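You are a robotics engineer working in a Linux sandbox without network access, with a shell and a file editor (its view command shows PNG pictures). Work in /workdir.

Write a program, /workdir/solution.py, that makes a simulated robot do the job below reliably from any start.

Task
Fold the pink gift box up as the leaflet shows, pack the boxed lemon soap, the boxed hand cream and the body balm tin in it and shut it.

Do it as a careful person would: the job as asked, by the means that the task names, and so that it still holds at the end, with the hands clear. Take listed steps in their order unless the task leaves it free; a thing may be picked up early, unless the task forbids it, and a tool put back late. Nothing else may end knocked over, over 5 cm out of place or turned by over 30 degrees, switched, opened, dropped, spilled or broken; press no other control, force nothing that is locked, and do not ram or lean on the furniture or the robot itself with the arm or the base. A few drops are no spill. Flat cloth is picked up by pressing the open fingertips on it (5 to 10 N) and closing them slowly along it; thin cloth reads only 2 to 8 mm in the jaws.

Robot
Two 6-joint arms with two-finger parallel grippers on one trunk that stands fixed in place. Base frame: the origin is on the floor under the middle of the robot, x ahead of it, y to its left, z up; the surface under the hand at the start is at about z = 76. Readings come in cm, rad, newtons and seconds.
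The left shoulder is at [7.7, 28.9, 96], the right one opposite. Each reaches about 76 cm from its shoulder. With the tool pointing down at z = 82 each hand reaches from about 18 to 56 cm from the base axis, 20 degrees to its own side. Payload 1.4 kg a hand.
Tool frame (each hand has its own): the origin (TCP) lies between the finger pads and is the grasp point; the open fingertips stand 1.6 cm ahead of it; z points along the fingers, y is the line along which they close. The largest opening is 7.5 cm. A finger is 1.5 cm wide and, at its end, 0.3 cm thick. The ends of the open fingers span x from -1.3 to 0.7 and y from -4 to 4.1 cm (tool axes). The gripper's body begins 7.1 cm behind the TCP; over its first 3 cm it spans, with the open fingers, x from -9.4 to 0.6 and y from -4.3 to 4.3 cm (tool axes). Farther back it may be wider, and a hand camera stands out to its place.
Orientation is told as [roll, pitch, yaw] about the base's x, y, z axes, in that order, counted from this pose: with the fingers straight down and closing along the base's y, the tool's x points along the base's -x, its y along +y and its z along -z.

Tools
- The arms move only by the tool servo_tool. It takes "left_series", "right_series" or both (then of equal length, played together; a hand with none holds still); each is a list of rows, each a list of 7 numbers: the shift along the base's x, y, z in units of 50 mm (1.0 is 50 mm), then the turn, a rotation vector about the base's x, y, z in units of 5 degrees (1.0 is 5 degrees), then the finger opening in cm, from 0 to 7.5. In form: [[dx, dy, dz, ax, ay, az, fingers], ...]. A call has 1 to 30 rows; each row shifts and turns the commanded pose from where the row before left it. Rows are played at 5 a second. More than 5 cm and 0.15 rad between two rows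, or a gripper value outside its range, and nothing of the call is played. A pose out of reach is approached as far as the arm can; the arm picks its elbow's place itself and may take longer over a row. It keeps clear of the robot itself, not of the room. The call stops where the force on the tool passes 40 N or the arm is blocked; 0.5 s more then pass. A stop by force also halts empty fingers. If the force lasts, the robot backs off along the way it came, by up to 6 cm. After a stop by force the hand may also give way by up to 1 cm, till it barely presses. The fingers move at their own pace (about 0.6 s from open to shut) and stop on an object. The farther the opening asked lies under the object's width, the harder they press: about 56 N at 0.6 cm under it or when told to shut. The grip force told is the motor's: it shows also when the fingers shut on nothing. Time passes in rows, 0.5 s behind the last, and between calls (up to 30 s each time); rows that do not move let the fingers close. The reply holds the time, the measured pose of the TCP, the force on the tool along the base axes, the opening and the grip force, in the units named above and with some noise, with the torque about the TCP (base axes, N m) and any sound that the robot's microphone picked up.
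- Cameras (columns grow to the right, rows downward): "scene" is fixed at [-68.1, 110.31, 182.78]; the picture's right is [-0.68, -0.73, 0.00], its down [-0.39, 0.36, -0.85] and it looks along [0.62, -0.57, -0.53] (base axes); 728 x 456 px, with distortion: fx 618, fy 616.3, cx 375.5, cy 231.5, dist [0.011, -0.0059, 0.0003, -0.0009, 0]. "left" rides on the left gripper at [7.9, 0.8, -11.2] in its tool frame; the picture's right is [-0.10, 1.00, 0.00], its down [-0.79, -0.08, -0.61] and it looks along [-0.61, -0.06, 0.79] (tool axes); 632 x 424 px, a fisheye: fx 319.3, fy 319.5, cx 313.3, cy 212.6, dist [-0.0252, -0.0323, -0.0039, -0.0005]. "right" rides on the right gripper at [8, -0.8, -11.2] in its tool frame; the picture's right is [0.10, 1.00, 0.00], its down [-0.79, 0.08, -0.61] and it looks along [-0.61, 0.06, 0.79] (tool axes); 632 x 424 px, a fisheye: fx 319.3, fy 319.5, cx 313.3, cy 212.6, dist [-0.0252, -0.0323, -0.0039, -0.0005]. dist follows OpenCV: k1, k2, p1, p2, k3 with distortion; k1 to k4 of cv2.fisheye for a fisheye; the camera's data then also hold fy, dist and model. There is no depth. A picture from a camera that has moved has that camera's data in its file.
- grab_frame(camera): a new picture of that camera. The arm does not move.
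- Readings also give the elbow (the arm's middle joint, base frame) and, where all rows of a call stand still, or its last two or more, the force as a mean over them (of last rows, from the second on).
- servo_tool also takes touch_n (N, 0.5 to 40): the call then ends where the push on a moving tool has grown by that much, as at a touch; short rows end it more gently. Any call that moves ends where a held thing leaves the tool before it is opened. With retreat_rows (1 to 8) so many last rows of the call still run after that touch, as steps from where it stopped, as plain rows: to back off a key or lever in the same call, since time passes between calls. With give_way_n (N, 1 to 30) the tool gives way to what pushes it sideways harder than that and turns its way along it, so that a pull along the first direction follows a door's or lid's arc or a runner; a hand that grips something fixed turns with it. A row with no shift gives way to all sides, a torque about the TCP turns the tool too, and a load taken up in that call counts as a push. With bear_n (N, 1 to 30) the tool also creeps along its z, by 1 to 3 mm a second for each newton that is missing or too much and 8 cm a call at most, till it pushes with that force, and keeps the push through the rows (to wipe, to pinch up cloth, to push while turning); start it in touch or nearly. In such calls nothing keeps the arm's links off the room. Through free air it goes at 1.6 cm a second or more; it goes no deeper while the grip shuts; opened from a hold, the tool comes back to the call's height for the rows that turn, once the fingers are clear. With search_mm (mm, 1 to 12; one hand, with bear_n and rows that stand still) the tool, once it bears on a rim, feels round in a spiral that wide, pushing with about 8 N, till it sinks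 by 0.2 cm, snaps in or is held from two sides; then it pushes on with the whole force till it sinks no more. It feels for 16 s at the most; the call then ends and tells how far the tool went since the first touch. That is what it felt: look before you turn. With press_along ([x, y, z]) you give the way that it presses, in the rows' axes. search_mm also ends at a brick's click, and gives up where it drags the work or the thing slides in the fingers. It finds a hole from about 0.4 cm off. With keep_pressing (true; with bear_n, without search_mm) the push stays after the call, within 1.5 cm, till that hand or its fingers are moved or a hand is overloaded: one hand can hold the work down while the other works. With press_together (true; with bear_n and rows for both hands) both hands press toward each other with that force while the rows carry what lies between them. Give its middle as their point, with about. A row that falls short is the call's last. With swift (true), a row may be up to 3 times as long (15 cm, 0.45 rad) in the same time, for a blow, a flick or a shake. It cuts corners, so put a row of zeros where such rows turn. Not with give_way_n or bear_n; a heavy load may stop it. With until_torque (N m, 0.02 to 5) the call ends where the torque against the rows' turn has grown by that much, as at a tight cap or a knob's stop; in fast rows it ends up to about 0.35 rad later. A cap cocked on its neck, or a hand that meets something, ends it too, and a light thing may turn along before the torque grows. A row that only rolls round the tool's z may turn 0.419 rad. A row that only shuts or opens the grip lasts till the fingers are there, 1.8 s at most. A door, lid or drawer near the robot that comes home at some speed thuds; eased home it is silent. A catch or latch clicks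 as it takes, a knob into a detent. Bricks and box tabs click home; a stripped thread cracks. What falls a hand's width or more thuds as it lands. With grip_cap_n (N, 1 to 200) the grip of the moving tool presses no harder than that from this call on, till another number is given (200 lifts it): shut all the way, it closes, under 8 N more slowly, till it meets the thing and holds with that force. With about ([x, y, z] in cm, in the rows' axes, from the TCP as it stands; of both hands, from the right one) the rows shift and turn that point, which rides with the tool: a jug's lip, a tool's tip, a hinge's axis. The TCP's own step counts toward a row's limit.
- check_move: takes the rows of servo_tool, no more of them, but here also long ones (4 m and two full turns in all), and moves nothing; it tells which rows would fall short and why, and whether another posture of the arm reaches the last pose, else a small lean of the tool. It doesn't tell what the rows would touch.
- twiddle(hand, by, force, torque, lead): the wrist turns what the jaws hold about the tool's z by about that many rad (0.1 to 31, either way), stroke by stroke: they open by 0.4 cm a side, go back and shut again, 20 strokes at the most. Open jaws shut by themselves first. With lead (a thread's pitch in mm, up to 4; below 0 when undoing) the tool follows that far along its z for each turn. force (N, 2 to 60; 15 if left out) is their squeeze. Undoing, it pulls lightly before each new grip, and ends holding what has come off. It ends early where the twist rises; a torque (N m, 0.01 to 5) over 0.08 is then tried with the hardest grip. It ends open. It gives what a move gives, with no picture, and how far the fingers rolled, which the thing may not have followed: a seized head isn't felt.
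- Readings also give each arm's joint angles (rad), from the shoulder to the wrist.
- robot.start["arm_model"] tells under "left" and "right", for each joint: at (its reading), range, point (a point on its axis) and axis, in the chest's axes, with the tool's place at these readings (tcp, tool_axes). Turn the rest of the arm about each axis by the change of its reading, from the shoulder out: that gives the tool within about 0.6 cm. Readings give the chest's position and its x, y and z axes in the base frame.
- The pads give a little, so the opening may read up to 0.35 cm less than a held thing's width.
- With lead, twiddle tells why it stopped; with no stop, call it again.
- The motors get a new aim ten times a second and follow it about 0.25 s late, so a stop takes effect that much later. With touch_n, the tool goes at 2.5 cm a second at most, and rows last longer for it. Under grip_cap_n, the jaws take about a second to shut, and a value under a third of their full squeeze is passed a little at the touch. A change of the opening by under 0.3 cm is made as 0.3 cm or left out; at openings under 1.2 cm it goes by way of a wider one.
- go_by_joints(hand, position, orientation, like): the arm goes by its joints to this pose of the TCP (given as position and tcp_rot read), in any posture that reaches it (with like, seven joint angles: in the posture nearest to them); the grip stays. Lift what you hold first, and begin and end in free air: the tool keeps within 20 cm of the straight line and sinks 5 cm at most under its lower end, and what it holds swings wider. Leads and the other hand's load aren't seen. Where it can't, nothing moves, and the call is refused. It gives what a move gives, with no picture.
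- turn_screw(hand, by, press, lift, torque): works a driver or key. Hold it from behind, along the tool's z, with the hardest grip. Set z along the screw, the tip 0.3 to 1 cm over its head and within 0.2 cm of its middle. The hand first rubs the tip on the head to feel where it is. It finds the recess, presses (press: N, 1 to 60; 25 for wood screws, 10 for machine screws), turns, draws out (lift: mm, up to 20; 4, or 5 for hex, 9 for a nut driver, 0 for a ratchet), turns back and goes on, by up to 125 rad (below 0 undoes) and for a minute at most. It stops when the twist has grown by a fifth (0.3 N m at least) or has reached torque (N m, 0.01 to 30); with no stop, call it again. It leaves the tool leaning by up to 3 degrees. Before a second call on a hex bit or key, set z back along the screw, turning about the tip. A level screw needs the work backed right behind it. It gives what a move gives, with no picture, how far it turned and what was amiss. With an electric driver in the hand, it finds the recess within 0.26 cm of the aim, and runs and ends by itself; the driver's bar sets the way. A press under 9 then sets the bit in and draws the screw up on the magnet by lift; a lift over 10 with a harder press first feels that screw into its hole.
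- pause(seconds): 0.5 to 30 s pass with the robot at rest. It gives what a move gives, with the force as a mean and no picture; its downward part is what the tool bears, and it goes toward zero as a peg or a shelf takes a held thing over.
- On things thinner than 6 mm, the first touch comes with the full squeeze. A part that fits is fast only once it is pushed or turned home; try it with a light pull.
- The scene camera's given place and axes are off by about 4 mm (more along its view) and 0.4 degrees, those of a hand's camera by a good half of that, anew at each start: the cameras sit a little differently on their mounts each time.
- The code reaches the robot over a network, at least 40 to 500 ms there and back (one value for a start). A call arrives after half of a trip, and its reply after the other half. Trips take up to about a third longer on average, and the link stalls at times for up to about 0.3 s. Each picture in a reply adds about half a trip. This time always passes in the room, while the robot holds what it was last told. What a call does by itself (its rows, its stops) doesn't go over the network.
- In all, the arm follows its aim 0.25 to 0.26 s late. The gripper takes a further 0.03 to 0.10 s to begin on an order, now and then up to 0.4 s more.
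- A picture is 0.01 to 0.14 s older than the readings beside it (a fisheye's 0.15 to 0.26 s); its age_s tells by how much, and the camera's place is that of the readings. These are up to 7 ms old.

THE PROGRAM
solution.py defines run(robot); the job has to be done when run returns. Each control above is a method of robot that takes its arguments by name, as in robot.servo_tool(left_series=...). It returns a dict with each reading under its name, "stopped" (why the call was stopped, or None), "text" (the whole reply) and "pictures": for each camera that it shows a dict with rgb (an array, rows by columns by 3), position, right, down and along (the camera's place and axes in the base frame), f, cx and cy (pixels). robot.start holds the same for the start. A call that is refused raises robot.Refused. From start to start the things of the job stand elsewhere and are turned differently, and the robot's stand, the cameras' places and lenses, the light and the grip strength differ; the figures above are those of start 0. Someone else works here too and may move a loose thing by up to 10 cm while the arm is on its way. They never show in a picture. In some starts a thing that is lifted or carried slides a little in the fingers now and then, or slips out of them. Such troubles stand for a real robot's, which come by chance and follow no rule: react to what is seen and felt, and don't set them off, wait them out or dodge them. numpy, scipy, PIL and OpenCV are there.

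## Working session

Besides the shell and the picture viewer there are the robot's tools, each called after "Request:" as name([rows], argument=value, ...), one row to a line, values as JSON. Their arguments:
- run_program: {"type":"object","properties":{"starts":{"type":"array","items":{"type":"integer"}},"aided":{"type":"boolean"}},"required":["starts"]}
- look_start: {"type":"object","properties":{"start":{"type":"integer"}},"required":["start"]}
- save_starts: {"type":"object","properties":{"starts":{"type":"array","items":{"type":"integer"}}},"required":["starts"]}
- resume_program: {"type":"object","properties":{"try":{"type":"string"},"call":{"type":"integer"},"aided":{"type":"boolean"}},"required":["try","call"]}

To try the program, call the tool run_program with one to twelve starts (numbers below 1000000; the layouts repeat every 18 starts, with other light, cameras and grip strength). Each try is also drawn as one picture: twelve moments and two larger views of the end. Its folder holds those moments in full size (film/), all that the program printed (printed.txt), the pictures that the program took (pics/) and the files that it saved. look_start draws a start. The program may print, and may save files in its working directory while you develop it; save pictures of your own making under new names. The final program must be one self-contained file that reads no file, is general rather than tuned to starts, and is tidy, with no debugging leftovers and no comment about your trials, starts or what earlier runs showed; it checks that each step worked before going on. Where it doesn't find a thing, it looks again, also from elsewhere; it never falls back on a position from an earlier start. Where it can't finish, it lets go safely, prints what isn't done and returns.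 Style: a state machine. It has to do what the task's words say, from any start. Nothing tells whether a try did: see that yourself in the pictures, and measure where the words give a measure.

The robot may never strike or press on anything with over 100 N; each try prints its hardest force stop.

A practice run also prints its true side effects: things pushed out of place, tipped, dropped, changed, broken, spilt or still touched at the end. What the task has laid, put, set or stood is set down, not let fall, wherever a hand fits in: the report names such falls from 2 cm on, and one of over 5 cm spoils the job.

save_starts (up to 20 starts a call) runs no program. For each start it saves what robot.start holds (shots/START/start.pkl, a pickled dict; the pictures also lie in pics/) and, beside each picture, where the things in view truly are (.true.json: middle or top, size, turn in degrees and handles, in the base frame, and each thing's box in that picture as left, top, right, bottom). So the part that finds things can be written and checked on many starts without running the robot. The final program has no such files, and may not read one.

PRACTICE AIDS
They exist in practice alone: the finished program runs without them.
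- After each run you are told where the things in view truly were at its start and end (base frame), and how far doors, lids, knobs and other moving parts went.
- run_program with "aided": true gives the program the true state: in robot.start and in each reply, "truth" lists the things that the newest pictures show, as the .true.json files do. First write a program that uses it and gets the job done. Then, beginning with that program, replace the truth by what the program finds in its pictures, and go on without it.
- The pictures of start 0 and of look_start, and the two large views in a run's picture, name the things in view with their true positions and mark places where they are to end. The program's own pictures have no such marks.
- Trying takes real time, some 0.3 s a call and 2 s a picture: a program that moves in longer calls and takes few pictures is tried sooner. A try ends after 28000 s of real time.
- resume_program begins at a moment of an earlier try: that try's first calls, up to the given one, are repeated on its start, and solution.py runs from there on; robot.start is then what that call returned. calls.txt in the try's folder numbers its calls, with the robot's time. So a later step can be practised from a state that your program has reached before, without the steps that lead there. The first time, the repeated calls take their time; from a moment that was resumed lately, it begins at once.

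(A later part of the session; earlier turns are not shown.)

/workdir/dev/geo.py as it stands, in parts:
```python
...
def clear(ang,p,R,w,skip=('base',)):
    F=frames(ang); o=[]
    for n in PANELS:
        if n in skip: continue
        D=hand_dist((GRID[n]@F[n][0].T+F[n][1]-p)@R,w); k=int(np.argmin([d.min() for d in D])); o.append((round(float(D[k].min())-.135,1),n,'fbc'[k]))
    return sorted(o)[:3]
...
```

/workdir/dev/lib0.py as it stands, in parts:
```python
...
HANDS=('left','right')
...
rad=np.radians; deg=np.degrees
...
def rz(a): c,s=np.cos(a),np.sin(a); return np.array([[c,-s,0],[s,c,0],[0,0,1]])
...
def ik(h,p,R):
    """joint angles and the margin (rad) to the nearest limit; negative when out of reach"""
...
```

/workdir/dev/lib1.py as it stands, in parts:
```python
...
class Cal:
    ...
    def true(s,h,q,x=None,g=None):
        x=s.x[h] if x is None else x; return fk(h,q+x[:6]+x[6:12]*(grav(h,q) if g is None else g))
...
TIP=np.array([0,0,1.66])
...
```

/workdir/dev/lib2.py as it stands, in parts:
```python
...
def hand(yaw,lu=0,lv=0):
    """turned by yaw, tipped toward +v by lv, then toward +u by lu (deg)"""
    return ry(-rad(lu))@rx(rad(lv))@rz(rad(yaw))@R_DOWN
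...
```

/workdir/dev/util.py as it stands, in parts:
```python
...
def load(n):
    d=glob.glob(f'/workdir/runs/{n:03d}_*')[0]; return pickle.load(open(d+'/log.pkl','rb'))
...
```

```bash
cd /workdir/dev; cat lib0.py lib1.py geo.py util.py mock.py mk.sh blob.py
```

```text
import numpy as np, cv2, pickle, time
from scipy.spatial.transform import Rotation as Rot
from scipy.optimize import least_squares
np.set_printoptions(precision=2,suppress=True,linewidth=200)
R_DOWN=np.diag([-1.,1,-1])
HANDS=('left','right')
SIDE={'left':1.,'right':-1.}
LIM=np.array([[-2.583,3.019],[-1.536,2.059],[0.035,3.054],[-1.536,1.536],[0.035,3.107],[-2.059,2.059]])
rad=np.radians; deg=np.degrees
def unit(v):
    v=np.asarray(v,float); return v/np.linalg.norm(v)
def rv(v):
    return cv2.Rodrigues(np.asarray(v,float))[0]
def logr(R): return Rot.from_matrix(R).as_rotvec()
def rx(a): c,s=np.cos(a),np.sin(a); return np.array([[1,0,0],[0,c,-s],[0,s,c]])
def ry(a): c,s=np.cos(a),np.sin(a); return np.array([[c,0,s],[0,1,0],[-s,0,c]])
def rz(a): c,s=np.cos(a),np.sin(a); return np.array([[c,-s,0],[s,c,0],[0,0,1]])
def wrap(a): return (a+np.pi)%(2*np.pi)-np.pi
L1,L2,A2=26.4,np.hypot(24.5,6.),np.arctan2(6.,24.5)
def fk(h,q,full=False):
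    s=SIDE[h]
    Ra=rz(-s*q[0]); b=np.array([6.,30*s,96.])
    p1=b+Ra@[2.,0,0]; Rb=Ra@ry(q[1]); p2=p1+Rb@[0,0,L1]
    Rc=Rb@ry(q[2]-np.pi/2); p3=p2+Rc@[24.5,0,6.]
    Rd=Rc@ry(q[3]-np.pi/2); p4=p3+Rd@[0,0,-7.4]
    Re=Rd@rx(s*(q[4]-np.pi/2)); Rf=Re@rz(s*q[5])
    p=p4+Rf@[-4.4,0,-16.63]
    if full: return p,Rf@R_DOWN,np.array([b,p1,p2,p3,p4,p4]),np.array([[0,0,-s],Ra[:,1],Ra[:,1],Ra[:,1],s*Rd[:,0],s*Re[:,2]])
    return p,Rf@R_DOWN
def ik(h,p,R):
    """joint angles and the margin (rad) to the nearest limit; negative when out of reach"""
    s=SIDE[h]; W=p-16.63*R[:,2]-4.4*R[:,0]
    az=np.arctan2(W[1]-30*s,W[0]-6.); Ra=rz(az); z=Ra.T@R[:,2]
    t5=np.arcsin(np.clip(z[1],-1,1)); phi=np.arctan2(-z[0],-z[2])
    r=np.hypot(W[0]-6.,W[1]-30*s)-2+7.4*np.sin(phi); hgt=W[2]-96+7.4*np.cos(phi)
    d=np.hypot(r,hgt); c=(d*d-L1*L1-L2*L2)/(2*L1*L2); bend=np.arccos(np.clip(c,-1,1))
    q2=np.arctan2(r,hgt)-np.arctan2(L2*np.sin(bend),L1+L2*np.cos(bend)); q3=bend+A2
    q4=wrap(phi+np.pi-q2-q3)
    M=(Ra@ry(phi)@rx(t5)).T@R@R_DOWN
    q=np.array([-s*az,q2,q3,q4,np.pi/2+s*t5,s*np.arctan2(M[1,0],M[0,0])])
    m=min((q-LIM[:,0]).min(),(LIM[:,1]-q).min(),(L1+L2-d)*0.1)
    return q,m
def read_pose(r,h):
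    return np.array(r[h+'_position'],float), Rot.from_euler('xyz',r[h+'_tcp_rot']).as_matrix()@R_DOWN
def read_q(r,h): return np.array(r[h+'_joint angles'])[[0,1,3,4,5,6]]
def project(cam,P,pos=None,Rc=None):
    if Rc is None: Rc=np.array([cam['right'],cam['down'],cam['along']]).T; pos=np.array(cam['position'])
    X=(np.asarray(P,float)-pos)@Rc; k=cam['dist']
    if cam['model']=='fisheye':
        r=np.maximum(np.hypot(X[...,0],X[...,1]),1e-9); t=np.arctan2(r,X[...,2]); t2=np.minimum(t,1.25)**2
        g=t*(1+t2*(k[0]+t2*(k[1]+t2*(k[2]+t2*k[3]))))/r; x,y=X[...,0]*g,X[...,1]*g
    else:
        a,b=X[...,0]/X[...,2],X[...,1]/X[...,2]; r2=np.minimum(a*a+b*b,2.); g=1+r2*(k[0]+r2*(k[1]+r2*k[4]))
        x=a*g+2*k[2]*a*b+k[3]*(r2+2*a*a); y=b*g+k[2]*(r2+2*b*b)+2*k[3]*a*b
    return np.stack([cam['cx']+cam['f']*x,cam['cy']+cam['fy']*y],-1)
class Bot:
    def __init__(s,robot):
        s.robot=robot; s.r=robot.start; s.log=[]; s.n=0; s.trace=[]
        s.cmd={h:read_pose(s.r,h) for h in HANDS}; s.g={h:round(s.r[h+'_grip_width'],1) for h in HANDS}
    def play(s,paths,**kw):
        """paths: hand -> list of (p,R,g) poses, one a row"""
        n=max(len(v) for v in paths.values()); fine={h:[] for h in paths}; at={h:s.cmd[h] for h in paths}
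        for k in range(n):
            to={h:v[min(k,len(v)-1)] for h,v in paths.items()}; m=max(len(s.line(h,*to[h],4.8,0.145,at[h])) for h in paths)
            for h in paths: fine[h]+=s.line(h,*to[h],4.8,0.145,at[h],m); at[h]=to[h][:2]
        paths=fine; n=max(len(v) for v in paths.values())
        for i in range(0,n,30):
            args={}
            for h,path in paths.items():
                rows=[]
                for k in range(i,min(n,i+30)):
                    p,R,g=path[min(k,len(path)-1)]; p0,R0=s.cmd[h]
                    rows.append([*map(float,(p-p0)/5),*map(float,deg(logr(R@R0.T))/5),float(g)]); s.cmd[h]=(p,R); s.g[h]=g
                args[h+'_series']=rows
            s.r=s.robot.servo_tool(**args,**kw)
            for l in s.r['text'].split('\n'):
                if not l.startswith(('left_','right_','time','chest','left joints','right joints','stops so far','stopped in')): print('TEXT',l)
            for h in paths: s.trace.append((h,ik(h,*s.cmd[h])[0],read_q(s.r,h),ik(h,*read_pose(s.r,h))[0],s.r[h+'_contact_force'],s.r[h+'_moment']))
            if 'out of reach' in s.r['text'] or s.r['stopped']:
                print('STOP',s.r['stopped']); s.n+=1
                if s.n>0: s.save(); raise SystemExit
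                for h in paths: s.cmd[h]=read_pose(s.r,h); getattr(s,'dq',{})[h]=np.zeros(6)
                break
        return s.r
    def line(s,h,p,R=None,g=None,v=3.,w=0.12,start=None,n=1):
        p0,R0=start or s.cmd[h]; p=np.asarray(p,float); R=R0 if R is None else R; g=s.g[h] if g is None else g
        a=logr(R@R0.T); n=max(n,int(np.ceil(max(np.linalg.norm(p-p0)/v,np.linalg.norm(a)/w))))
        return [(p0+(p-p0)*k/n,rv(a*k/n)@R0,g) for k in range(1,n+1)]
    def move(s,h,p,R=None,g=None,v=3.,w=0.12,**kw):
        return s.play({h:s.line(h,p,R,g,v,w)},**kw)
    def snap(s,c,tag=''):
        r=s.robot.grab_frame(camera=c); pic=r['pictures'][c]
        s.log.append(dict(tag=tag,name=c,pic=pic,r={k:v for k,v in s.r.items() if k not in('pictures','text','arm_model')},truth=r.get('truth'),cmd=dict(s.cmd))); return pic
    def save(s): pickle.dump(s.log,open('log.pkl','wb')); pickle.dump(s.trace,open('trace.pkl','wb'))
from scipy.ndimage import map_coordinates
TABLE=76.0; TH=0.27
def mirror(half):
    half=np.array(half,float); return np.vstack([half,half[::-1]*[-1,1]])
HALF=[(3.2,-19.38),(3.3,-19.68),(6.6,-19.68),(6.7,-19.38),(8.63,-19.38),(8.9,-14.45),(9.5,-14.28),(13.1,-14.28),(14.12,-12.2),(14.12,-8.35),(14.29,-8.3),(14.29,8.3),(14.12,8.35),(14.09,12.2),(13.1,14.27),(9.5,14.27),(8.9,14.4),(10.33,15.15),(11.85,16.87),(13,19.2),(13,27.78),(8.7,29.43),(8.7,30.03),(8.24,30.03),(7.03,34.3)]
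OUTLINE=mirror(HALF)
def samples(poly,step=0.5):
    P=[];N=[]
    for i in range(len(poly)):
        a,b=poly[i],poly[(i+1)%len(poly)]; L=np.linalg.norm(b-a)
        if L<1.2: continue
        n=max(1,int((L-0.6)/step)); t=(0.3+(L-0.6)*(np.arange(n)+0.5)/n)/L; d=(b-a)/L
        P+=list(a+t[:,None]*(b-a)); N+=[[d[1],-d[0]]]*n
    return np.c_[P,np.full(len(P),TH)],np.c_[N,np.zeros(len(P))]
OUT_P,OUT_N=samples(OUTLINE)
def chan(rgb):
    f=rgb.astype(np.float32); c=f[...,0]-f[...,1]; s=f.sum(2)+10
    return c,(c/s>0.055)&((f[...,2]-f[...,1])/s>-0.045)&(s>130),s/3
def cam_pose(pic): return np.array(pic['position']),np.array([pic['right'],pic['down'],pic['along']]).T
def fit_flat(pic,pos,Rc,rng=(30,20,12,8,5,3,3)):
    """camera pose in the box frame"""
    c,pink,v=chan(pic['rgb']); H,W=c.shape; pk=pink.astype(np.float32); Pw,Nw=OUT_P,OUT_N
    for r in rng:
        uv=project(pic,Pw,pos,Rc); t=project(pic,Pw+0.05*np.cross([0,0,1],Nw),pos,Rc)-uv; n=np.c_[t[:,1],-t[:,0]]; n/=np.linalg.norm(n,axis=1)[:,None]
        n*=np.sign(((project(pic,Pw+0.05*Nw,pos,Rc)-uv)*n).sum(1))[:,None]
        k=np.arange(-r-4,r+4.01,0.5); S=uv[:,None]+k[None,:,None]*n[:,None]
        g=lambda m:map_coordinates(m,[S[...,1],S[...,0]],order=1,cval=0)
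        C=g(c);K=g(pk);V=g(v); obs=[];idx=[]
        for i in range(len(Pw)):
            if not(4<uv[i,0]<W-4 and 4<uv[i,1]<H-4): continue
            j=np.nonzero((K[i,8:-9]>=0.5)&(K[i,9:-8]<0.5))[0]+8
            j=[a for a in j if K[i,a-8:a].mean()>0.7 and K[i,a+2:a+9].mean()<0.2 and V[i,a+8]>0.75*V[i,a-6]]
            if not j: continue
            a=min(j,key=lambda a:abs(k[a])); hi,lo=C[i,a-7:a-4].mean(),C[i,a+5:a+8].mean()
            if hi-lo<10: continue
            obs.append(uv[i]+(k[a-4]-0.25+0.5*np.clip((C[i,a-4:a+5]-lo)/(hi-lo),0,1).sum())*n[i]); idx.append(i)
        if len(idx)<30: return None
        obs=np.array(obs); nn=n[idx]; Pi=Pw[idx]
        f=lambda x:((project(pic,Pi,pos+x[:3],rv(x[3:])@Rc)-obs)*nn).sum(1)
        s=least_squares(lambda x:np.r_[f(x),x[:3]*0.3,x[3:]*3],np.zeros(6),loss='cauchy',f_scale=max(0.7,r/4))
        pos=pos+s.x[:3]; Rc=rv(s.x[3:])@Rc
    res=f(s.x)
    return pos,Rc,np.median(np.abs(res)),len(res),np.linalg.inv(s.jac.T@s.jac)
def grav(h,q):
    p,R,P,Z=fk(h,q,True)
    com=np.array([(P[1]+P[2])/2,(P[2]+P[3])/2,(P[3]+P[4])/2,P[4]+3*R[:,2],P[4]+8*R[:,2]+R[:,0]]); m=np.array([1.4,1.0,0.45,0.4,0.65])*0.0981
    g=np.zeros(6)
    for i in range(1,6):
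        d=m[i-1:]@(com[i-1:]-P[i]); g[i]=-d[1]*Z[i,0]+d[0]*Z[i,1]
    return g
CAL_MEAN=np.r_[np.zeros(6),rad([0,0.05,0.08,0.5,0.5,0.5]),np.zeros(6)]
CAL_SD=np.r_[rad([2,2,2,3,3,3]),rad([1e-3,0.05,0.1,0.4,0.4,0.3]),0.2,0.2,0.25,rad([.25,.25,.25])]
def finger_edges(w):
    P=[];T=[];N=[]
    for sg in (1,-1):
        for a,b,n,t in [((.667,.27,1.53),(.854,.66,-1.5),(0,1,0),np.linspace(.1,1,10)),((-.544,0,1.53),(-2.78,0,-1.5),(-1,0,0),np.linspace(.08,1,10)),((.667,0,1.53),(.667,.27,1.53),(0,0,1),np.array([.35,.5,.65])),((.667,0,1.53),(-.544,0,1.53),(0,0,1),np.array([.3,.5,.7]))]:
            a=np.array(a);b=np.array(b); m=np.array([1,sg,1]); P+=list((a+t[:,None]*(b-a)+[0,w/2,0])*m); T+=[unit(b-a)*m]*len(t); N+=[np.array(n)*m]*len(t)
    return np.array(P),np.array(T),np.array(N)
MOUNT_SD=np.r_[.22,.2,.25,rad([.22,.22,.22])]
def fit_mount(pics,t0,R0,w=7.5):
    P,T,N=finger_edges(w); x=np.zeros(6); gray=[p['rgb'].astype(np.float32).mean(2) for p in pics]; pic=pics[0]
    for r in (20,14,9,6,4,4):
        t,R=t0+x[:3],rv(x[3:])@R0; uv=project(pic,P,t,R); d=project(pic,P+0.05*T,t,R)-uv; n=np.c_[d[:,1],-d[:,0]]; n/=np.linalg.norm(n,axis=1)[:,None]
        n*=np.sign(((project(pic,P+0.05*N,t,R)-uv)*n).sum(1))[:,None]
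        k=np.arange(-r,r+.01,0.25); S=uv[:,None]+k[None,:,None]*n[:,None]; V=np.mean([map_coordinates(g,[S[...,1],S[...,0]],order=1) for g in gray],0)
        G=np.maximum(V[:,4:]-V[:,:-4],0); kk=k[2:-2]; j=G.argmax(1); wt=G**2*(np.abs(kk[None]-kk[j][:,None])<1.6); obs=uv+((wt*kk).sum(1)/(wt.sum(1)+1e-6))[:,None]*n
        s=least_squares(lambda x:np.r_[((project(pic,P,t0+x[:3],rv(x[3:])@R0)-obs)*n).sum(1)/0.3,x/MOUNT_SD],x,loss='soft_l1',x_scale=MOUNT_SD); x=s.x
    return x,np.linalg.inv(s.jac.T@s.jac),np.median(np.abs(s.fun))*0.3
class Cal:
    def __init__(s,st):
        s.x={h:CAL_MEAN.copy() for h in HANDS}; s.mount={}; s.seen={}
        for h in HANDS:
            p,R=read_pose(st,h); pos,Rc=cam_pose(st['pictures'][h]); U,_,V=np.linalg.svd(R.T@Rc); s.mount[h]=(R.T@(pos-p),U@V)
    def q_of(s,h,pic):
        pos,Rc=cam_pose(pic); U,_,V=np.linalg.svd(Rc); R=U@V@s.mount[h][1].T; return ik(h,pos-R@s.mount[h][0],R)[0]
    def true(s,h,q,x=None,g=None):
        x=s.x[h] if x is None else x; return fk(h,q+x[:6]+x[6:12]*(grav(h,q) if g is None else g))
    def cam(s,h,q,x=None,g=None):
        x=s.x[h] if x is None else x; p,R=s.true(h,q,x,g); return p+R@(s.mount[h][0]+x[12:15]),R@rv(x[15:18])@s.mount[h][1]
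    def to_read(s,h,p,R):
        q,m=ik(h,p,R); x=s.x[h]; q=q-x[:6]-x[6:12]*grav(h,q); return fk(h,q)
    def solve(s,obs,box):
        G=[grav(o[0],o[1]) for o in obs]; Wt=[np.linalg.inv(np.linalg.cholesky(o[4]*1.0+np.diag(np.r_[[0.1]*3,[rad(0.25)]*3]**2))) for o in obs]
        def f(z):
            X={'left':z[:18],'right':z[18:36]}; Rb=rz(z[38]); c=np.r_[z[36:38],TABLE]; r=[((X[h]-CAL_MEAN)/CAL_SD)[:12] for h in HANDS]+[s.seen[h][1]@(X[h][12:]-s.seen[h][0]) for h in HANDS]
            for (h,q,pos,Rc,_),g,w in zip(obs,G,Wt):
                p,R=s.cam(h,q,X[h],g); r.append(w@np.r_[Rb.T@(p-c)-pos,cv2.Rodrigues(Rb.T@R@Rc.T)[0].ravel()])
            return np.concatenate(r)
        z=least_squares(f,np.r_[s.x['left'],s.x['right'],box],x_scale=np.r_[CAL_SD,CAL_SD,1,1,.02],loss='soft_l1',f_scale=2.,max_nfev=15)
        s.x={'left':z.x[:18],'right':z.x[18:36]}; print('cal rms',z.fun[36:].std(),z.x[36:38],deg(z.x[38]))
        for h in HANDS: print(h,deg(s.x[h][:12]),s.x[h][12:15],deg(s.x[h][15:]))
        return z.x[36:]
def tool(yaw,lean=(0,0)):
    """fingers down turned by yaw (deg), then tipped so that they point toward the base's x, y by lean (deg)"""
    return rv(rad([lean[1],-lean[0],0]))@rz(rad(yaw))@R_DOWN
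TIP=np.array([0,0,1.66])
class Dev(Bot):
    def setup(s):
        s.cal=Cal(s.robot.start); b=[t for t in s.robot.start['truth'] if t['name']=='pink gift box'][0]; s.box=np.r_[b['centre'][:2],rad(b['yaw'])]
        obs=[]; c=s.box[:2]
        for h in HANDS:
            o='right' if h=='left' else 'left'; sd=SIDE[h]; pics=[]
            s.fly(o,[28,SIDE[o]*22,96],R_DOWN)
            for x,y,z,yaw,lean in [(33,6,92,0,(8,0)),(33,4,84,-70,(0,-10)),(40,6,86,-20,(30,0)),(31,6,82,30,(-5,-25)),(35,10,88,-100,(10,-35)),(32,8,81,-45,(-10,5)),(26,8,86,-100,(0,-5))]:
                s.fly(h,[x,c[1]-4+sd*(y+2),z],tool(sd*yaw,(lean[0],sd*lean[1]))); pic=s.snap(h,'cal'); pics.append(pic)
                if len(pics)==1:
                    p,R=read_pose(s.r,h); pos,Rc=cam_pose(pic); U,_,V=np.linalg.svd(R.T@Rc); s.cal.mount[h]=(R.T@(pos-p),U@V)
                q=s.cal.q_of(h,pic); p,R=s.cal.cam(h,q); Rb=rz(s.box[2]); F=fit_flat(pic,Rb.T@(p-np.r_[c,TABLE]),Rb.T@R)
                if F and F[2]<0.6: obs.append((h,q,F[0],F[1],F[4]))
                else: print('bad fit',h,F and F[2:4])
            x,C,e=fit_mount(pics,*s.cal.mount[h]); s.cal.seen[h]=(x,np.linalg.inv(np.linalg.cholesky(C))); s.cal.x[h][12:]=x; print('mount',x[:3],deg(x[3:]),e)
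        s.fly(h,[28,sd*22,96],R_DOWN)
        s.box=s.cal.solve(obs,s.box)
    def flight(s,h,p,R,g=None,v=4.,w=0.14):
        """free move: straight where that stays in reach, else by the joints"""
        p=np.asarray(p,float); g=s.g[h] if g is None else g
        end=s.cal.to_read(h,p-R@TIP,R); q1,m=ik(h,*end)
        if m<0.01: print('REACH',h,p,deg(q1),m); raise RuntimeError('reach')
        path=s.line(h,*end,g,v,w); q0,m0=ik(h,*s.cmd[h])
        Q=[ik(h,a,b) for a,b,_ in path]
        if min(m for _,m in Q)>min(0.02,m0-1e-3) and np.abs(np.diff([q0]+[q for q,_ in Q],axis=0)).max()<0.35: return path
        for n in range(len(path),200):
            path=[(*fk(h,q0+(q1-q0)*k/n),g) for k in range(n+1)]
            if all(np.linalg.norm(a[0]-b[0])<=v and np.linalg.norm(logr(a[1]@b[1].T))<=w for a,b in zip(path,path[1:])): return path[1:]
    def fly(s,h,p,R,g=None,**kw): return s.play({h:s.flight(h,p,R,g)},**kw)
    def W(s,p): return np.r_[s.box[:2],TABLE]+rz(s.box[2])@np.asarray(p,float)
    def now(s,h):
        p,R=s.cal.true(h,ik(h,*read_pose(s.r,h))[0]); return p+R@TIP,R
    def nowb(s,h): return rz(s.box[2]).T@(s.now(h)[0]-np.r_[s.box[:2],TABLE])
    def aim(s,h):
        p,R=s.cal.true(h,ik(h,*s.cmd[h])[0]); return p+R@TIP,R
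    def path(s,h,way,v=3.,w=0.12):
        """way: (tip,R,g) true poses"""
        out=[]; a=s.aim(h); g=s.g[h]
        for p,R,g2 in way:
            R=a[1] if R is None else R; g=g if g2 is None else g2
            for pp,RR,_ in s.line(h,p,R,g,v,w,start=a):
                if ik(h,pp-RR@TIP,RR)[1]<0.0: print('REACH',h,pp,ik(h,pp-RR@TIP,RR))
                out.append((*s.cal.to_read(h,pp-RR@TIP,RR),g))
            a=(np.asarray(p,float),R)
        return out
    def go(s,h,p,R=None,g=None,v=3.,w=0.12,**kw): return s.play({h:s.path(h,[(p,R,g)],v,w)},**kw)
    def ang(s,truth=None):
        T=truth or s.r['truth']; b=[t for t in T if t['name']=='pink gift box']
        return ' '.join(f"{''.join(w[0] for w in t['name'][14:].split())}={t['now']:.0f}" for t in T if 'now' in t and abs(t['now'])>=1)+(f" box{b[0]['centre']} {b[0]['yaw']} t{b[0]['tilt']}" if b else '')
    def say(s,h,tag=''): print(tag,h[0],'tip',s.nowb(h),'F',rz(s.box[2]).T@s.r[h+'_contact_force'],'g',s.r[h+'_grip_width'],s.ang())
    def keep(s,name='state'): pickle.dump({k:v for k,v in s.__dict__.items() if k not in('robot','log','r','cal','trace')}|{'calx':s.cal.__dict__},open(name+'.pkl','wb'))
    def restore(s,blob):
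        import base64
        d=pickle.loads(base64.b64decode(blob)); s.cal=Cal.__new__(Cal); s.cal.__dict__.update(d.pop('calx')); s.__dict__.update(d)
def both(half): return np.array(half+[(-u,v) for u,v in half[::-1]],float)
# name: (parent, a point of the crease, direction away from it, outline), all on the flat blank
PANELS={'base':(None,(0,0),(0,0),both([(9.15,-8.65),(9.15,8.65)])),
 'fw':('base',(0,8.65),(0,1),both([(8.9,8.65),(8.9,13.75)])),
 'wt':('fw',(0,13.75),(0,1),both([(8.8,13.75),(8.8,14.45)])),
 'iw':('wt',(0,14.45),(0,1),both([(8.63,14.45),(8.63,19.38)])),
 'bw':('base',(0,-8.65),(0,-1),both([(8.9,-13.76),(8.9,-8.65)])),
 'l':('bw',(0,-13.76),(0,-1),both([(8.7,-30.03),(8.7,-13.76)])),
 'lf':('l',(0,-30.03),(0,-1),both([(7.03,-34.3),(8.24,-30.03)]))}
for n,su in (('F',1),('N',-1)):
    PANELS[n+'s']=('base',(9.15*su,0),(su,0),np.array([(9.15,-8.3),(14.29,-8.3),(14.29,8.3),(9.15,8.3)])*[su,1])
    for m,sv in (('f',1),('b',-1)):
        PANELS[n+m+'e']=(n+'s',(0,8.35*sv),(0,sv),np.array([(9.5,8.35),(14.12,8.35),(14.12,12.2),(13.1,14.28),(9.5,14.28)])*[su,sv])
    PANELS[n+'lw']=('l',(8.7*su,0),(su,0),np.array([(8.7,-14.3),(10.33,-15.15),(11.85,-16.87),(13,-19.2),(13,-27.78),(8.7,-29.43)])*[su,1])
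def frames(ang):
    out={'base':(np.eye(3),np.array([0,0,.135]))}
    for n,(par,p,d,_) in PANELS.items():
        if par:
            R=rv(rad(ang.get(n,0))*np.array([d[1],-d[0],0])); p=np.array([*p,0.]); R0,t0=out[par]; out[n]=(R0@R,t0+R0@(p-R@p))
    return out
def grid(poly,step=.4):
    lo,hi=poly.min(0),poly.max(0); G=np.stack(np.meshgrid(np.arange(lo[0],hi[0],step),np.arange(lo[1],hi[1],step)),-1).reshape(-1,2)
    G=[g for g in G if cv2.pointPolygonTest(poly.astype(np.float32),(float(g[0]),float(g[1])),False)>0]
    for a,b in zip(poly,np.roll(poly,-1,0)): G+=list(np.linspace(a,b,int(np.linalg.norm(b-a)/step)+2))
    return np.c_[G,np.zeros(len(G))]
GRID={n:grid(v[3]) for n,v in PANELS.items()}
def hand_dist(P,w):
    """signed distances of points (tool axes, from the fingertips) to fingers, body and camera"""
    x,y,b=P[...,0],np.abs(P[...,1])-w/2,-P[...,2]
    def d(*t): t=np.array(t); return np.linalg.norm(np.maximum(t,0),axis=0)+np.minimum(t.max(0),0)
    fin=np.minimum(d(np.maximum(-b,b-3),np.maximum(x-.67-.06*b,(-.54-.73*b-x)/1.24),np.maximum(-y,y-.27-.13*b)),
                   d(np.maximum(3-b,b-8),np.maximum(x-1,np.maximum((-2.73-1.7*(b-3)-x)/1.97,-9.2-x)),np.maximum(-y,np.maximum((y-.66-.42*(b-3))/1.08,y-2.3))))
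    body=np.minimum(d(np.maximum(7.6-b,b-10.8),np.maximum(x-.7,-9.4-x),np.abs(P[...,1])-4.4),d(np.maximum(10-b,b-22),np.hypot(x+4.4,P[...,1])-3.3))
    cam=d(np.maximum(11.3-b,b-17),np.maximum(x-10.8,-x),np.abs(P[...,1])-2.6)
    return fin,body,cam
def clear(ang,p,R,w,skip=('base',)):
    F=frames(ang); o=[]
    for n in PANELS:
        if n in skip: continue
        D=hand_dist((GRID[n]@F[n][0].T+F[n][1]-p)@R,w); k=int(np.argmin([d.min() for d in D])); o.append((round(float(D[k].min())-.135,1),n,'fbc'[k]))
    return sorted(o)[:3]
def _skin(w):
    G=np.mgrid[-10:11.5:.7,-6.3:6.4:.7,-22:.5:.7].reshape(3,-1).T; D=np.array(hand_dist(G,w)); k=np.abs(D.min(0))<.3; return G[k],D.argmin(0)[k]
SKIN={}
def hands_gap(a,b):
    """a, b: (tip, R, opening)"""
    w=round(a[2]); P,part=SKIN.get(w) or SKIN.setdefault(w,_skin(w)); D=np.array(hand_dist((P@a[1].T+a[0]-b[0])@b[1],b[2])); j,i=np.unravel_index(D.argmin(),D.shape)
    return round(float(D.min()),1),'fbc'[part[i]]+'fbc'[j]
from lib0 import *
import json,glob,os
def box_pose(truth):
    T={t['name']:t for t in truth}; b=T['pink gift box']; return np.array(b['centre']),rad(b['yaw'])
def lastrun(): return sorted(glob.glob('/workdir/runs/*'))[-1]
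def load(n):
    d=glob.glob(f'/workdir/runs/{n:03d}_*')[0]; return pickle.load(open(d+'/log.pkl','rb'))
def tile(ims,cols,path='/tmp/a.png',scale=1):
    ims=[cv2.resize(i,None,fx=scale,fy=scale,interpolation=cv2.INTER_AREA if scale<1 else cv2.INTER_CUBIC) for i in ims]
    h=max(i.shape[0] for i in ims); w=max(i.shape[1] for i in ims); rows=-(-len(ims)//cols)
    o=np.zeros((rows*h,cols*w,3),np.uint8)
    for k,i in enumerate(ims): o[k//cols*h:k//cols*h+i.shape[0],k%cols*w:k%cols*w+i.shape[1]]=i
    cv2.imwrite(path,o[...,::-1])
exec(open('/workdir/dev/lib1.py').read())
def dev_state(n,name='state'):
    import base64
    d=glob.glob(f'/workdir/runs/{n:03d}_*')[0]; B=Dev.__new__(Dev); B.restore(base64.b64encode(open(f'{d}/{name}.pkl','rb').read())); return B
def tip_from_pic(B,e,box=None):
    h=e['name']; box=B.box if box is None else box; q=B.cal.q_of(h,e['pic']); p,R=B.cal.cam(h,q); Rb=rz(box[2]); c=np.r_[box[:2],TABLE]
    F=fit_flat(e['pic'],Rb.T@(p-c),Rb.T@R,(12,8,5,3,3)); x=B.cal.x[h]
    Rt=F[1]@(rv(x[15:18])@B.cal.mount[h][1]).T; pt=F[0]-Rt@(B.cal.mount[h][0]+x[12:15])
    p2,R2=B.cal.true(h,q)
    return pt+Rt@TIP,Rt,Rb.T@(p2+R2@TIP-c),Rb.T@R2,F[2:4]
"""dry run of a resumed experiment: perfect arm, checks row limits and reach"""
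import sys,runpy,pickle,base64,os,numpy as np
from scipy.spatial.transform import Rotation as Rot
os.chdir('/tmp'); G=runpy.run_path('/workdir/solution.py'); G=G['run'].__globals__
rv=G['rv']; rad=G['rad']; cv2=G['cv2']; exec(open('/workdir/dev/geo.py').read())
class M:
    class Refused(Exception): pass
    def __init__(s):
        d=pickle.loads(base64.b64decode(G['BLOB'])); s.c=dict(d['cmd']); s.g=dict(d['g']); s.n=0; s.start=s.rep()
    def rep(s):
        r={'stopped':None,'text':'time','time':0,'truth':[],'pictures':{}}
        for h,(p,R) in s.c.items():
            r[h+'_position']=list(p); r[h+'_tcp_rot']=list(Rot.from_matrix(R@G['R_DOWN']).as_euler('xyz')); r[h+'_contact_force']=np.zeros(3); r[h+'_grip_width']=s.g[h]; r[h+'_gripper_force']=0; r[h+'_moment']=np.zeros(3)
            r[h+'_joint angles']=list(np.insert(G['ik'](h,p,R)[0],2,0))
        return r
    def servo_tool(s,**k):
        s.n+=1
        for h in ('left','right'):
            for row in k.get(h+'_series',[]):
                row=np.array(row); assert np.linalg.norm(row[:3])<=1.0001 and np.linalg.norm(row[3:6])*5<=8.6,row
                p,R=s.c[h]; s.c[h]=(p+5*row[:3],Rot.from_rotvec(np.radians(5*row[3:6])).as_matrix()@R); s.g[h]=row[6]
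                q,m=G['ik'](h,*s.c[h])
                if m<0.005: print('!!MOCK reach',s.n,h,s.c[h][0],np.degrees(q),m,file=sys.stderr)
        B=sys._getframe(1).f_locals.get('s')
        try:
            g=hands_gap(*[(*B.aim(h),B.g[h]) for h in ('left','right')])
            if g[0]<.6: print('!!MOCK hands',s.n,g,file=sys.stderr)
        except AttributeError: pass
        return s.rep()
    def check_move(s,**k): return {'text':'ok'}
    def pause(s,seconds): return s.rep()
    def grab_frame(s,camera): return {'pictures':{camera:None},'truth':[]}
m=M(); so=sys.stdout; sys.stdout=open('/tmp/mock.out','w')
try: G['run'](m)
finally: sys.stdout.flush(); sys.stdout=so; os.system('grep REACH /tmp/mock.out | head -5')
print('mock ok',m.n,'calls')
#!/bin/bash
cd /workdir/dev; cat "$@" > ../solution.py; python3 -m py_compile ../solution.py && echo built
import sys,glob,base64
d=glob.glob(f'/workdir/runs/{int(sys.argv[1]):03d}_*')[0]; n=sys.argv[2] if len(sys.argv)>2 else 'state'
open('/workdir/dev/blob_.py','w').write(f"BLOB={base64.b64encode(open(f'{d}/{n}.pkl','rb').read())!r}\n")
```

View /workdir/runs/044_start5/film.png

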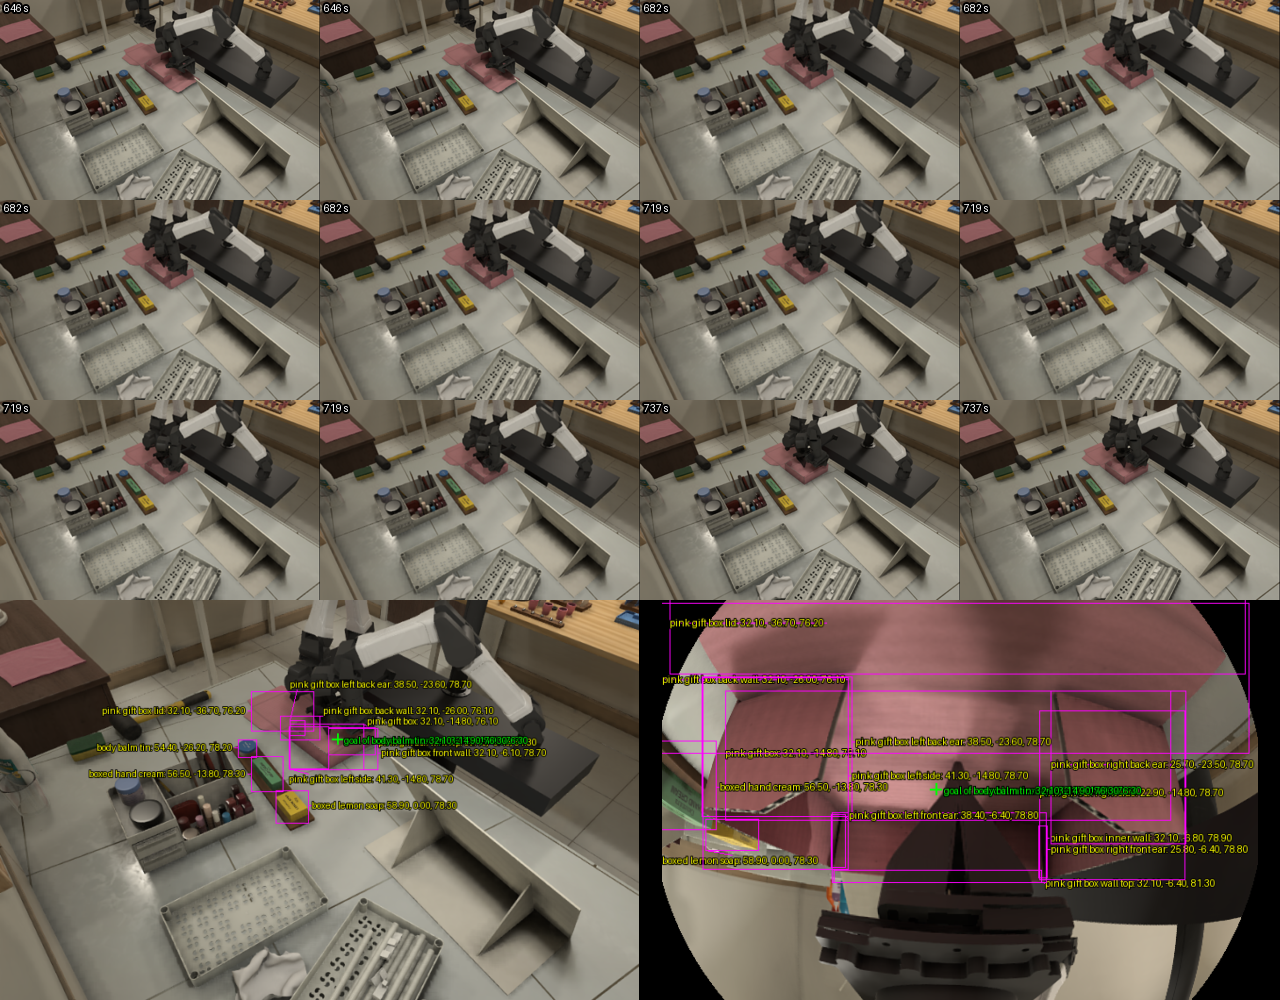

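```bash
cd /workdir; cat runs/044_start5/calls.txt | tail -12; ls runs/044_start5 runs/044_start5/pics | head -30
```

```text
332 720.9 s grab_frame
333 721.4 s grab_frame
334 722.8 s servo_tool
335 726.1 s servo_tool
336 727.5 s servo_tool
337 729.2 s servo_tool
338 730.9 s servo_tool
339 732.2 s servo_tool
340 732.5 s grab_frame
341 734.5 s servo_tool
342 736.7 s servo_tool
343 737.0 s grab_frame
runs/044_start5:
calls.txt
film
film.png
log.pkl
pics
printed.txt
s7.pkl
solution.py
trace.pkl

runs/044_start5/pics:
391_left.json
391_left.png
398_right.json
398_right.png
401_left.json
401_left.png
```

```bash
cd /workdir/dev; cat top.py; python3 - <<'E'
import json,glob,numpy as np
for i in range(18):
    T={}
    for f in glob.glob(f'/workdir/shots/{i}/pics/*.true.json'):
        d=json.load(open(f)); d=d if isinstance(d,list) else d.get('things',d)
        for t in d: T[t['name']]=t
    o=[]
    for n in ('pink gift box','boxed lemon soap','boxed hand cream','body balm tin'):
        t=T.get(n); o.append('%6.1f %6.1f %5.0f'%(*t['centre'][:2],t.get('yaw',0)%360) if t else '   ?   ')
    print('%2d'%i,' | '.join(o))
print([n for n in T])
E
```

```text
from util import *
ims=[]
for s in range(18):
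    st=pickle.load(open(f'/workdir/shots/{s}/start.pkl','rb'))
    X,Y=np.meshgrid(np.arange(80,0,-0.33),np.arange(55,-65,-0.33),indexing='ij'); P=np.stack([X,Y,0*X+76],-1); out=None
    for c in ('scene','left','right'):
        pic=st['pictures'][c]; uv=project(pic,P).astype(np.float32); im=cv2.remap(pic['rgb'],uv[...,0],uv[...,1],cv2.INTER_LINEAR)
        if out is None: out=im
        else:
            pos,Rc=cam_pose(pic); front=((P-pos)@Rc)[...,2]>3
            ok=front&(im.mean(2)>55); dark=out.mean(2)<70; near=np.hypot(X-pos[0]-12,Y-pos[1])<30; m=ok&(dark|near); out[m]=im[m]
    for x in (20,40,60): cv2.line(out,(0,int((80-x)/.33)),(8,int((80-x)/.33)),(255,0,0))
    w=np.array([33,0])+OUTLINE*-1; cv2.polylines(out,[np.c_[(55-w[:,1])/.33,(80-w[:,0])/.33].astype(np.int32)],True,(0,0,255))
    cv2.putText(out,str(s),(5,20),0,.7,(255,255,0),2); ims.append(out)
tile(ims,4)
 0   43.7  -10.3   151 |   68.1  -18.4    91 |   68.4   -4.4    91 |   68.7    8.0    89
 1   25.4   -6.9   172 |   49.9    7.8   271 |   49.7   -6.2   271 |   49.4  -18.7   269
 2   34.8   12.8   183 |   56.8  -17.3    91 |   57.0   -3.3    91 |   57.2    9.2    89
 3   26.9    4.2   205 |   50.9   14.9   280 |   52.8    1.1   280 |   54.4  -11.3   278
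 4   29.9   -6.0   199 |   55.3  -19.2    87 |   56.5   -5.3    87 |   57.6    7.2    85
 5   35.7   -5.3   182 |   58.9    0.0   262 |   56.5  -13.8   262 |   54.4  -26.2   260
 6   37.3   -0.8   165 |   60.7    3.9   268 |   59.8  -10.1   268 |   59.0  -22.6   266
 7   31.6    9.5   189 |   56.9   21.0   271 |   56.7    7.0   271 |   56.5   -5.5   269
 8   38.9    0.4   162 |   63.6   15.7   262 |   61.3    1.9   262 |   59.1  -10.4   260
 9   26.3    5.5   185 |   49.7   -7.5    83 |   52.0    6.3    83 |   54.0   18.7    81
10   37.6    6.0   151 |   62.5   15.8   274 |   62.9    1.8   274 |   63.2  -10.7   272
11   30.2  -13.5   191 |   53.9    2.3   271 |   53.7  -11.7   271 |   53.5  -24.2   269
12   33.8   -4.4   158 |   54.6   -5.2   270 |   54.1  -19.2   270 |   53.6  -31.7   268
13   31.8    6.3   156 |   56.9   12.6   267 |   55.8   -1.4   267 |   54.8  -13.8   265
14   39.0   -9.6   170 |   61.9   11.3   269 |   61.1   -2.7   269 |   60.5  -15.2   267
15   35.4    8.5   168 |   57.7   16.4   268 |   56.7    2.4   268 |   55.9  -10.1   266
16   29.8  -14.9   200 |   56.6    7.1   275 |   57.4   -6.9   275 |   58.0  -19.3   273
17   38.4   -7.7   187 |   59.6   -1.6   281 |   61.8  -15.4   281 |   63.9  -27.7   279
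['pink gift box', 'boxed lemon soap', 'pink gift box inside', 'boxed hand cream', 'body balm tin', 'pink gift box right front ear', 'pink gift box wall top', 'pink gift box front wall', 'pink gift box inner wall', 'pink gift box right side', 'pink gift box right back ear', 'pink gift box right lid wing', 'pink gift box back wall', 'pink gift box lid', 'pink gift box left front ear', 'pink gift box lid flap']
```

```bash
cd /workdir/dev
cat > t4.py <<'E'
from util import *
exec(open('geo.py').read())
X=np.array([1.,0,0])
def lidf(b,l):
    e=rad(b+l); c=np.array([0,-np.cos(e),np.sin(e)]); n=np.array([0,np.sin(e),np.cos(e)])
    return np.array([0,-8.65-5.11*np.cos(rad(b)),.135+5.11*np.sin(rad(b))]),c,n
def wingpose(su,w,b,l,tau,r=3.3,s=13.2):
    o,c,n=lidf(b,l); d=su*np.cos(rad(w))*X+np.sin(rad(w))*n; t=rad(tau); z=-(c*np.cos(t)+d*np.sin(t)); x=-(d*np.cos(t)-c*np.sin(t))
    return o+8.7*su*X+s*c+r*d,np.array([x,np.cross(z,x),z]).T
def marg(h,box,p,R):
    Rw=rz(rad(box[2])); R=Rw@R; q,m=ik(h,np.r_[box[:2],76]+Rw@p-R@TIP,R); return deg(m),deg(q)
if __name__=='__main__':
  for h in HANDS:
    for b,l in ((53,5),(65,5),(85,5),(0,81),(0,60)):
      for tau in (0,20):
        for su in (1,-1):
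            best=[]
            for cy in (-15,-10,-5,0,5):
                M=[marg(h,(32,cy,0),*wingpose(su,w,b,l,tau))[0] for w in range(0,165,5)]
                ok=[5*i for i,m in enumerate(M) if m>5]; best.append(f'{ok[0]:3d}-{ok[-1]:3d}{"*" if len(ok)!=(ok[-1]-ok[0])//5+1 else " "}' if ok else '   --   ')
            if any('--' not in x for x in best): print(h[0],b,l,tau,'%2d'%su,*best)
E
python3 t4.py
```

```text
l 85 5 0 -1    --       --       --      0-150*   0-160*
l 85 5 20  1    --       --       --     70- 75   65- 80 
l 85 5 20 -1    --     10-130*   0-140*   0-145*   0-155*
l 0 81 0 -1    --       --       --       --     10- 10 
l 0 81 20 -1    --       --       --      5-135*   0-145*
r 53 5 0  1  40- 95    0-105    0-115    0-125    0-135 
r 53 5 0 -1  95-160   80-160   60-160   40-160   25-160 
r 53 5 20  1  75-110   70-120   70-130   70-140   70-150 
r 53 5 20 -1   0-145*  50-160   30-160   10-160    0-160 
r 65 5 0  1   0-110    0-120    0-130    0-135    0-145 
r 65 5 0 -1  70-160   50-160   35-160   20-160   10-160 
r 65 5 20  1  75-125   80-130   80-140   90-150   95-155 
r 65 5 20 -1  45-150   25-160   10-160    0-160    0-160 
r 85 5 0  1   0-130*  55-140   85-145  110-150  140-155 
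r 85 5 0 -1  30-160   15-160   10-160    5-160    0-160 
r 85 5 20  1  95-140  105-145  115-155  125-160  135-160 
r 85 5 20 -1  10-110    0- 90    0- 75    0- 60    0- 45 
r 0 81 0  1   0-115    0-125    0-135    0-140    0-145 
r 0 81 0 -1  60-160   40-160   25-160   15-160   10-160 
r 0 81 20  1  60-125   65-135   75-140   85-150   95-155 
r 0 81 20 -1  35-160   20-160    5-160    0-160    0-160 
r 0 60 0  1   0- 95    0-105    0-115    0-125    0-130 
r 0 60 0 -1  95-160   80-160   65-160   45-160   25-160 
r 0 60 20  1  60-110   55-120   55-130   55-135   55-145 
r 0 60 20 -1   0-160*  55-160   35-160   15-160    5-160 
```

```bash
cd /workdir/dev; cat > t5.py <<'E'
from t4 import *
res=[]
for cx in (29,32,35):
 for cy in (-12,-8,-4,0):
  for yaw in (0,-10,-20,-30,-40):
    o=[]
    for su in (1,-1):
        best=max((min(marg('right',(cx,cy,yaw),*wingpose(su,w,b,5,tau))[0] for w in range(10,161,15)),b,tau) for b in (45,55,65,75,85) for tau in (-10,0,10,20))
        o.append(best)
    res.append((min(o)[0],cx,cy,yaw,o))
for r in sorted(res,reverse=True)[:25]: print('%.0f'%r[0],r[1:4],[(round(a),b,t) for a,b,t in r[4]])
for su,b in ((1,65),(-1,65)):
  for w in (0,45,90,135,160):
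    p,R=wingpose(su,w,b,5,0); print(su,w,marg('right',(32,-4,-25),p,R)[1],clear(dict(Fs=89,Ns=89,Ffe=90,Nfe=90,Fbe=90,Nbe=90,fw=90,wt=80,iw=100,bw=b,l=5,**{'FN'[su<0]+'lw':w}),p,R,.27,skip=('FN'[su<0]+'lw',)))
E
python3 t5.py
```

```text
36 (32, 0, -40) [(36, 65, 0), (38, 65, -10)]
35 (35, 0, -40) [(35, 65, 0), (41, 65, -10)]
35 (29, 0, -40) [(36, 65, -10), (35, 65, 0)]
34 (32, -4, -40) [(34, 65, 0), (35, 65, -10)]
32 (29, -4, -40) [(32, 65, 0), (32, 65, 0)]
30 (35, -4, -40) [(30, 55, 10), (39, 65, -10)]
30 (29, 0, -30) [(30, 65, 0), (37, 65, -10)]
29 (32, 0, -30) [(29, 55, 10), (40, 65, -10)]
27 (29, -8, -40) [(27, 65, 0), (27, 65, 0)]
26 (32, -8, -40) [(26, 55, 10), (32, 65, -10)]
24 (35, 0, -30) [(24, 55, 10), (40, 65, -10)]
24 (29, -4, -30) [(24, 55, 10), (33, 65, -10)]
23 (35, -8, -40) [(23, 75, 0), (35, 65, -10)]
22 (32, -4, -30) [(22, 75, 0), (34, 65, -10)]
21 (29, -12, -40) [(21, 75, 0), (22, 65, -10)]
19 (29, 0, -20) [(19, 75, 0), (34, 65, -10)]
19 (32, -12, -40) [(19, 65, 10), (27, 65, -10)]
19 (29, -8, -30) [(19, 65, 10), (26, 65, -10)]
19 (35, -4, -30) [(19, 75, 0), (35, 65, -10)]
18 (35, -12, -40) [(18, 65, 10), (28, 65, -10)]
16 (32, 0, -20) [(16, 75, 0), (35, 65, 0)]
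15 (32, -8, -30) [(15, 65, 10), (27, 65, -10)]
15 (29, -12, -30) [(15, 85, 0), (18, 75, -10)]
13 (29, -4, -20) [(13, 85, -10), (27, 65, 0)]
12 (32, -12, -30) [(12, 85, 0), (19, 65, 0)]
1 0 [ -0.88   8.34 105.57  57.63  71.81  25.47] [(2.2, 'l', 'f'), (2.6, 'lf', 'f'), (13.1, 'Nlw', 'c')]
1 45 [  9.1    8.07 101.76  58.63  73.55  -9.23] [(2.2, 'l', 'f'), (2.5, 'lf', 'f'), (13.8, 'Nlw', 'c')]
1 90 [ 18.53   0.91 107.92  57.1   75.64 -44.69] [(2.2, 'l', 'f'), (2.2, 'lf', 'f'), (13.9, 'bw', 'f')]
1 135 [ 23.81 -10.94 120.53  55.09  76.98 -84.43] [(-0.2, 'lf', 'f'), (0.9, 'l', 'f'), (9.3, 'Nlw', 'b')]
1 160 [  22.73  -17.93  127.87   54.99   76.7  -110.5 ] [(-1.2, 'lf', 'f'), (-0.1, 'l', 'f'), (6.3, 'Nlw', 'b')]
-1 0 [ 81.42 -37.67 140.42  58.01  95.55 -74.52] [(2.2, 'l', 'f'), (2.6, 'lf', 'f'), (13.1, 'Flw', 'c')]
-1 45 [ 69.96 -26.03 131.03  55.07  91.69 -40.34] [(2.2, 'l', 'f'), (2.5, 'lf', 'f'), (13.8, 'Flw', 'c')]
-1 90 [ 54.14 -20.22 125.83  54.72  86.31 -10.22] [(2.2, 'l', 'f'), (2.2, 'lf', 'f'), (13.9, 'bw', 'f')]
-1 135 [ 37.74 -20.18 127.39  54.86  80.99  19.16] [(-0.1, 'lf', 'f'), (0.9, 'l', 'f'), (9.3, 'Flw', 'b')]
-1 160 [ 29.27 -22.76 131.05  55.25  78.48  35.94] [(-1.2, 'lf', 'f'), (-0.1, 'l', 'f'), (6.3, 'Flw', 'b')]
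```

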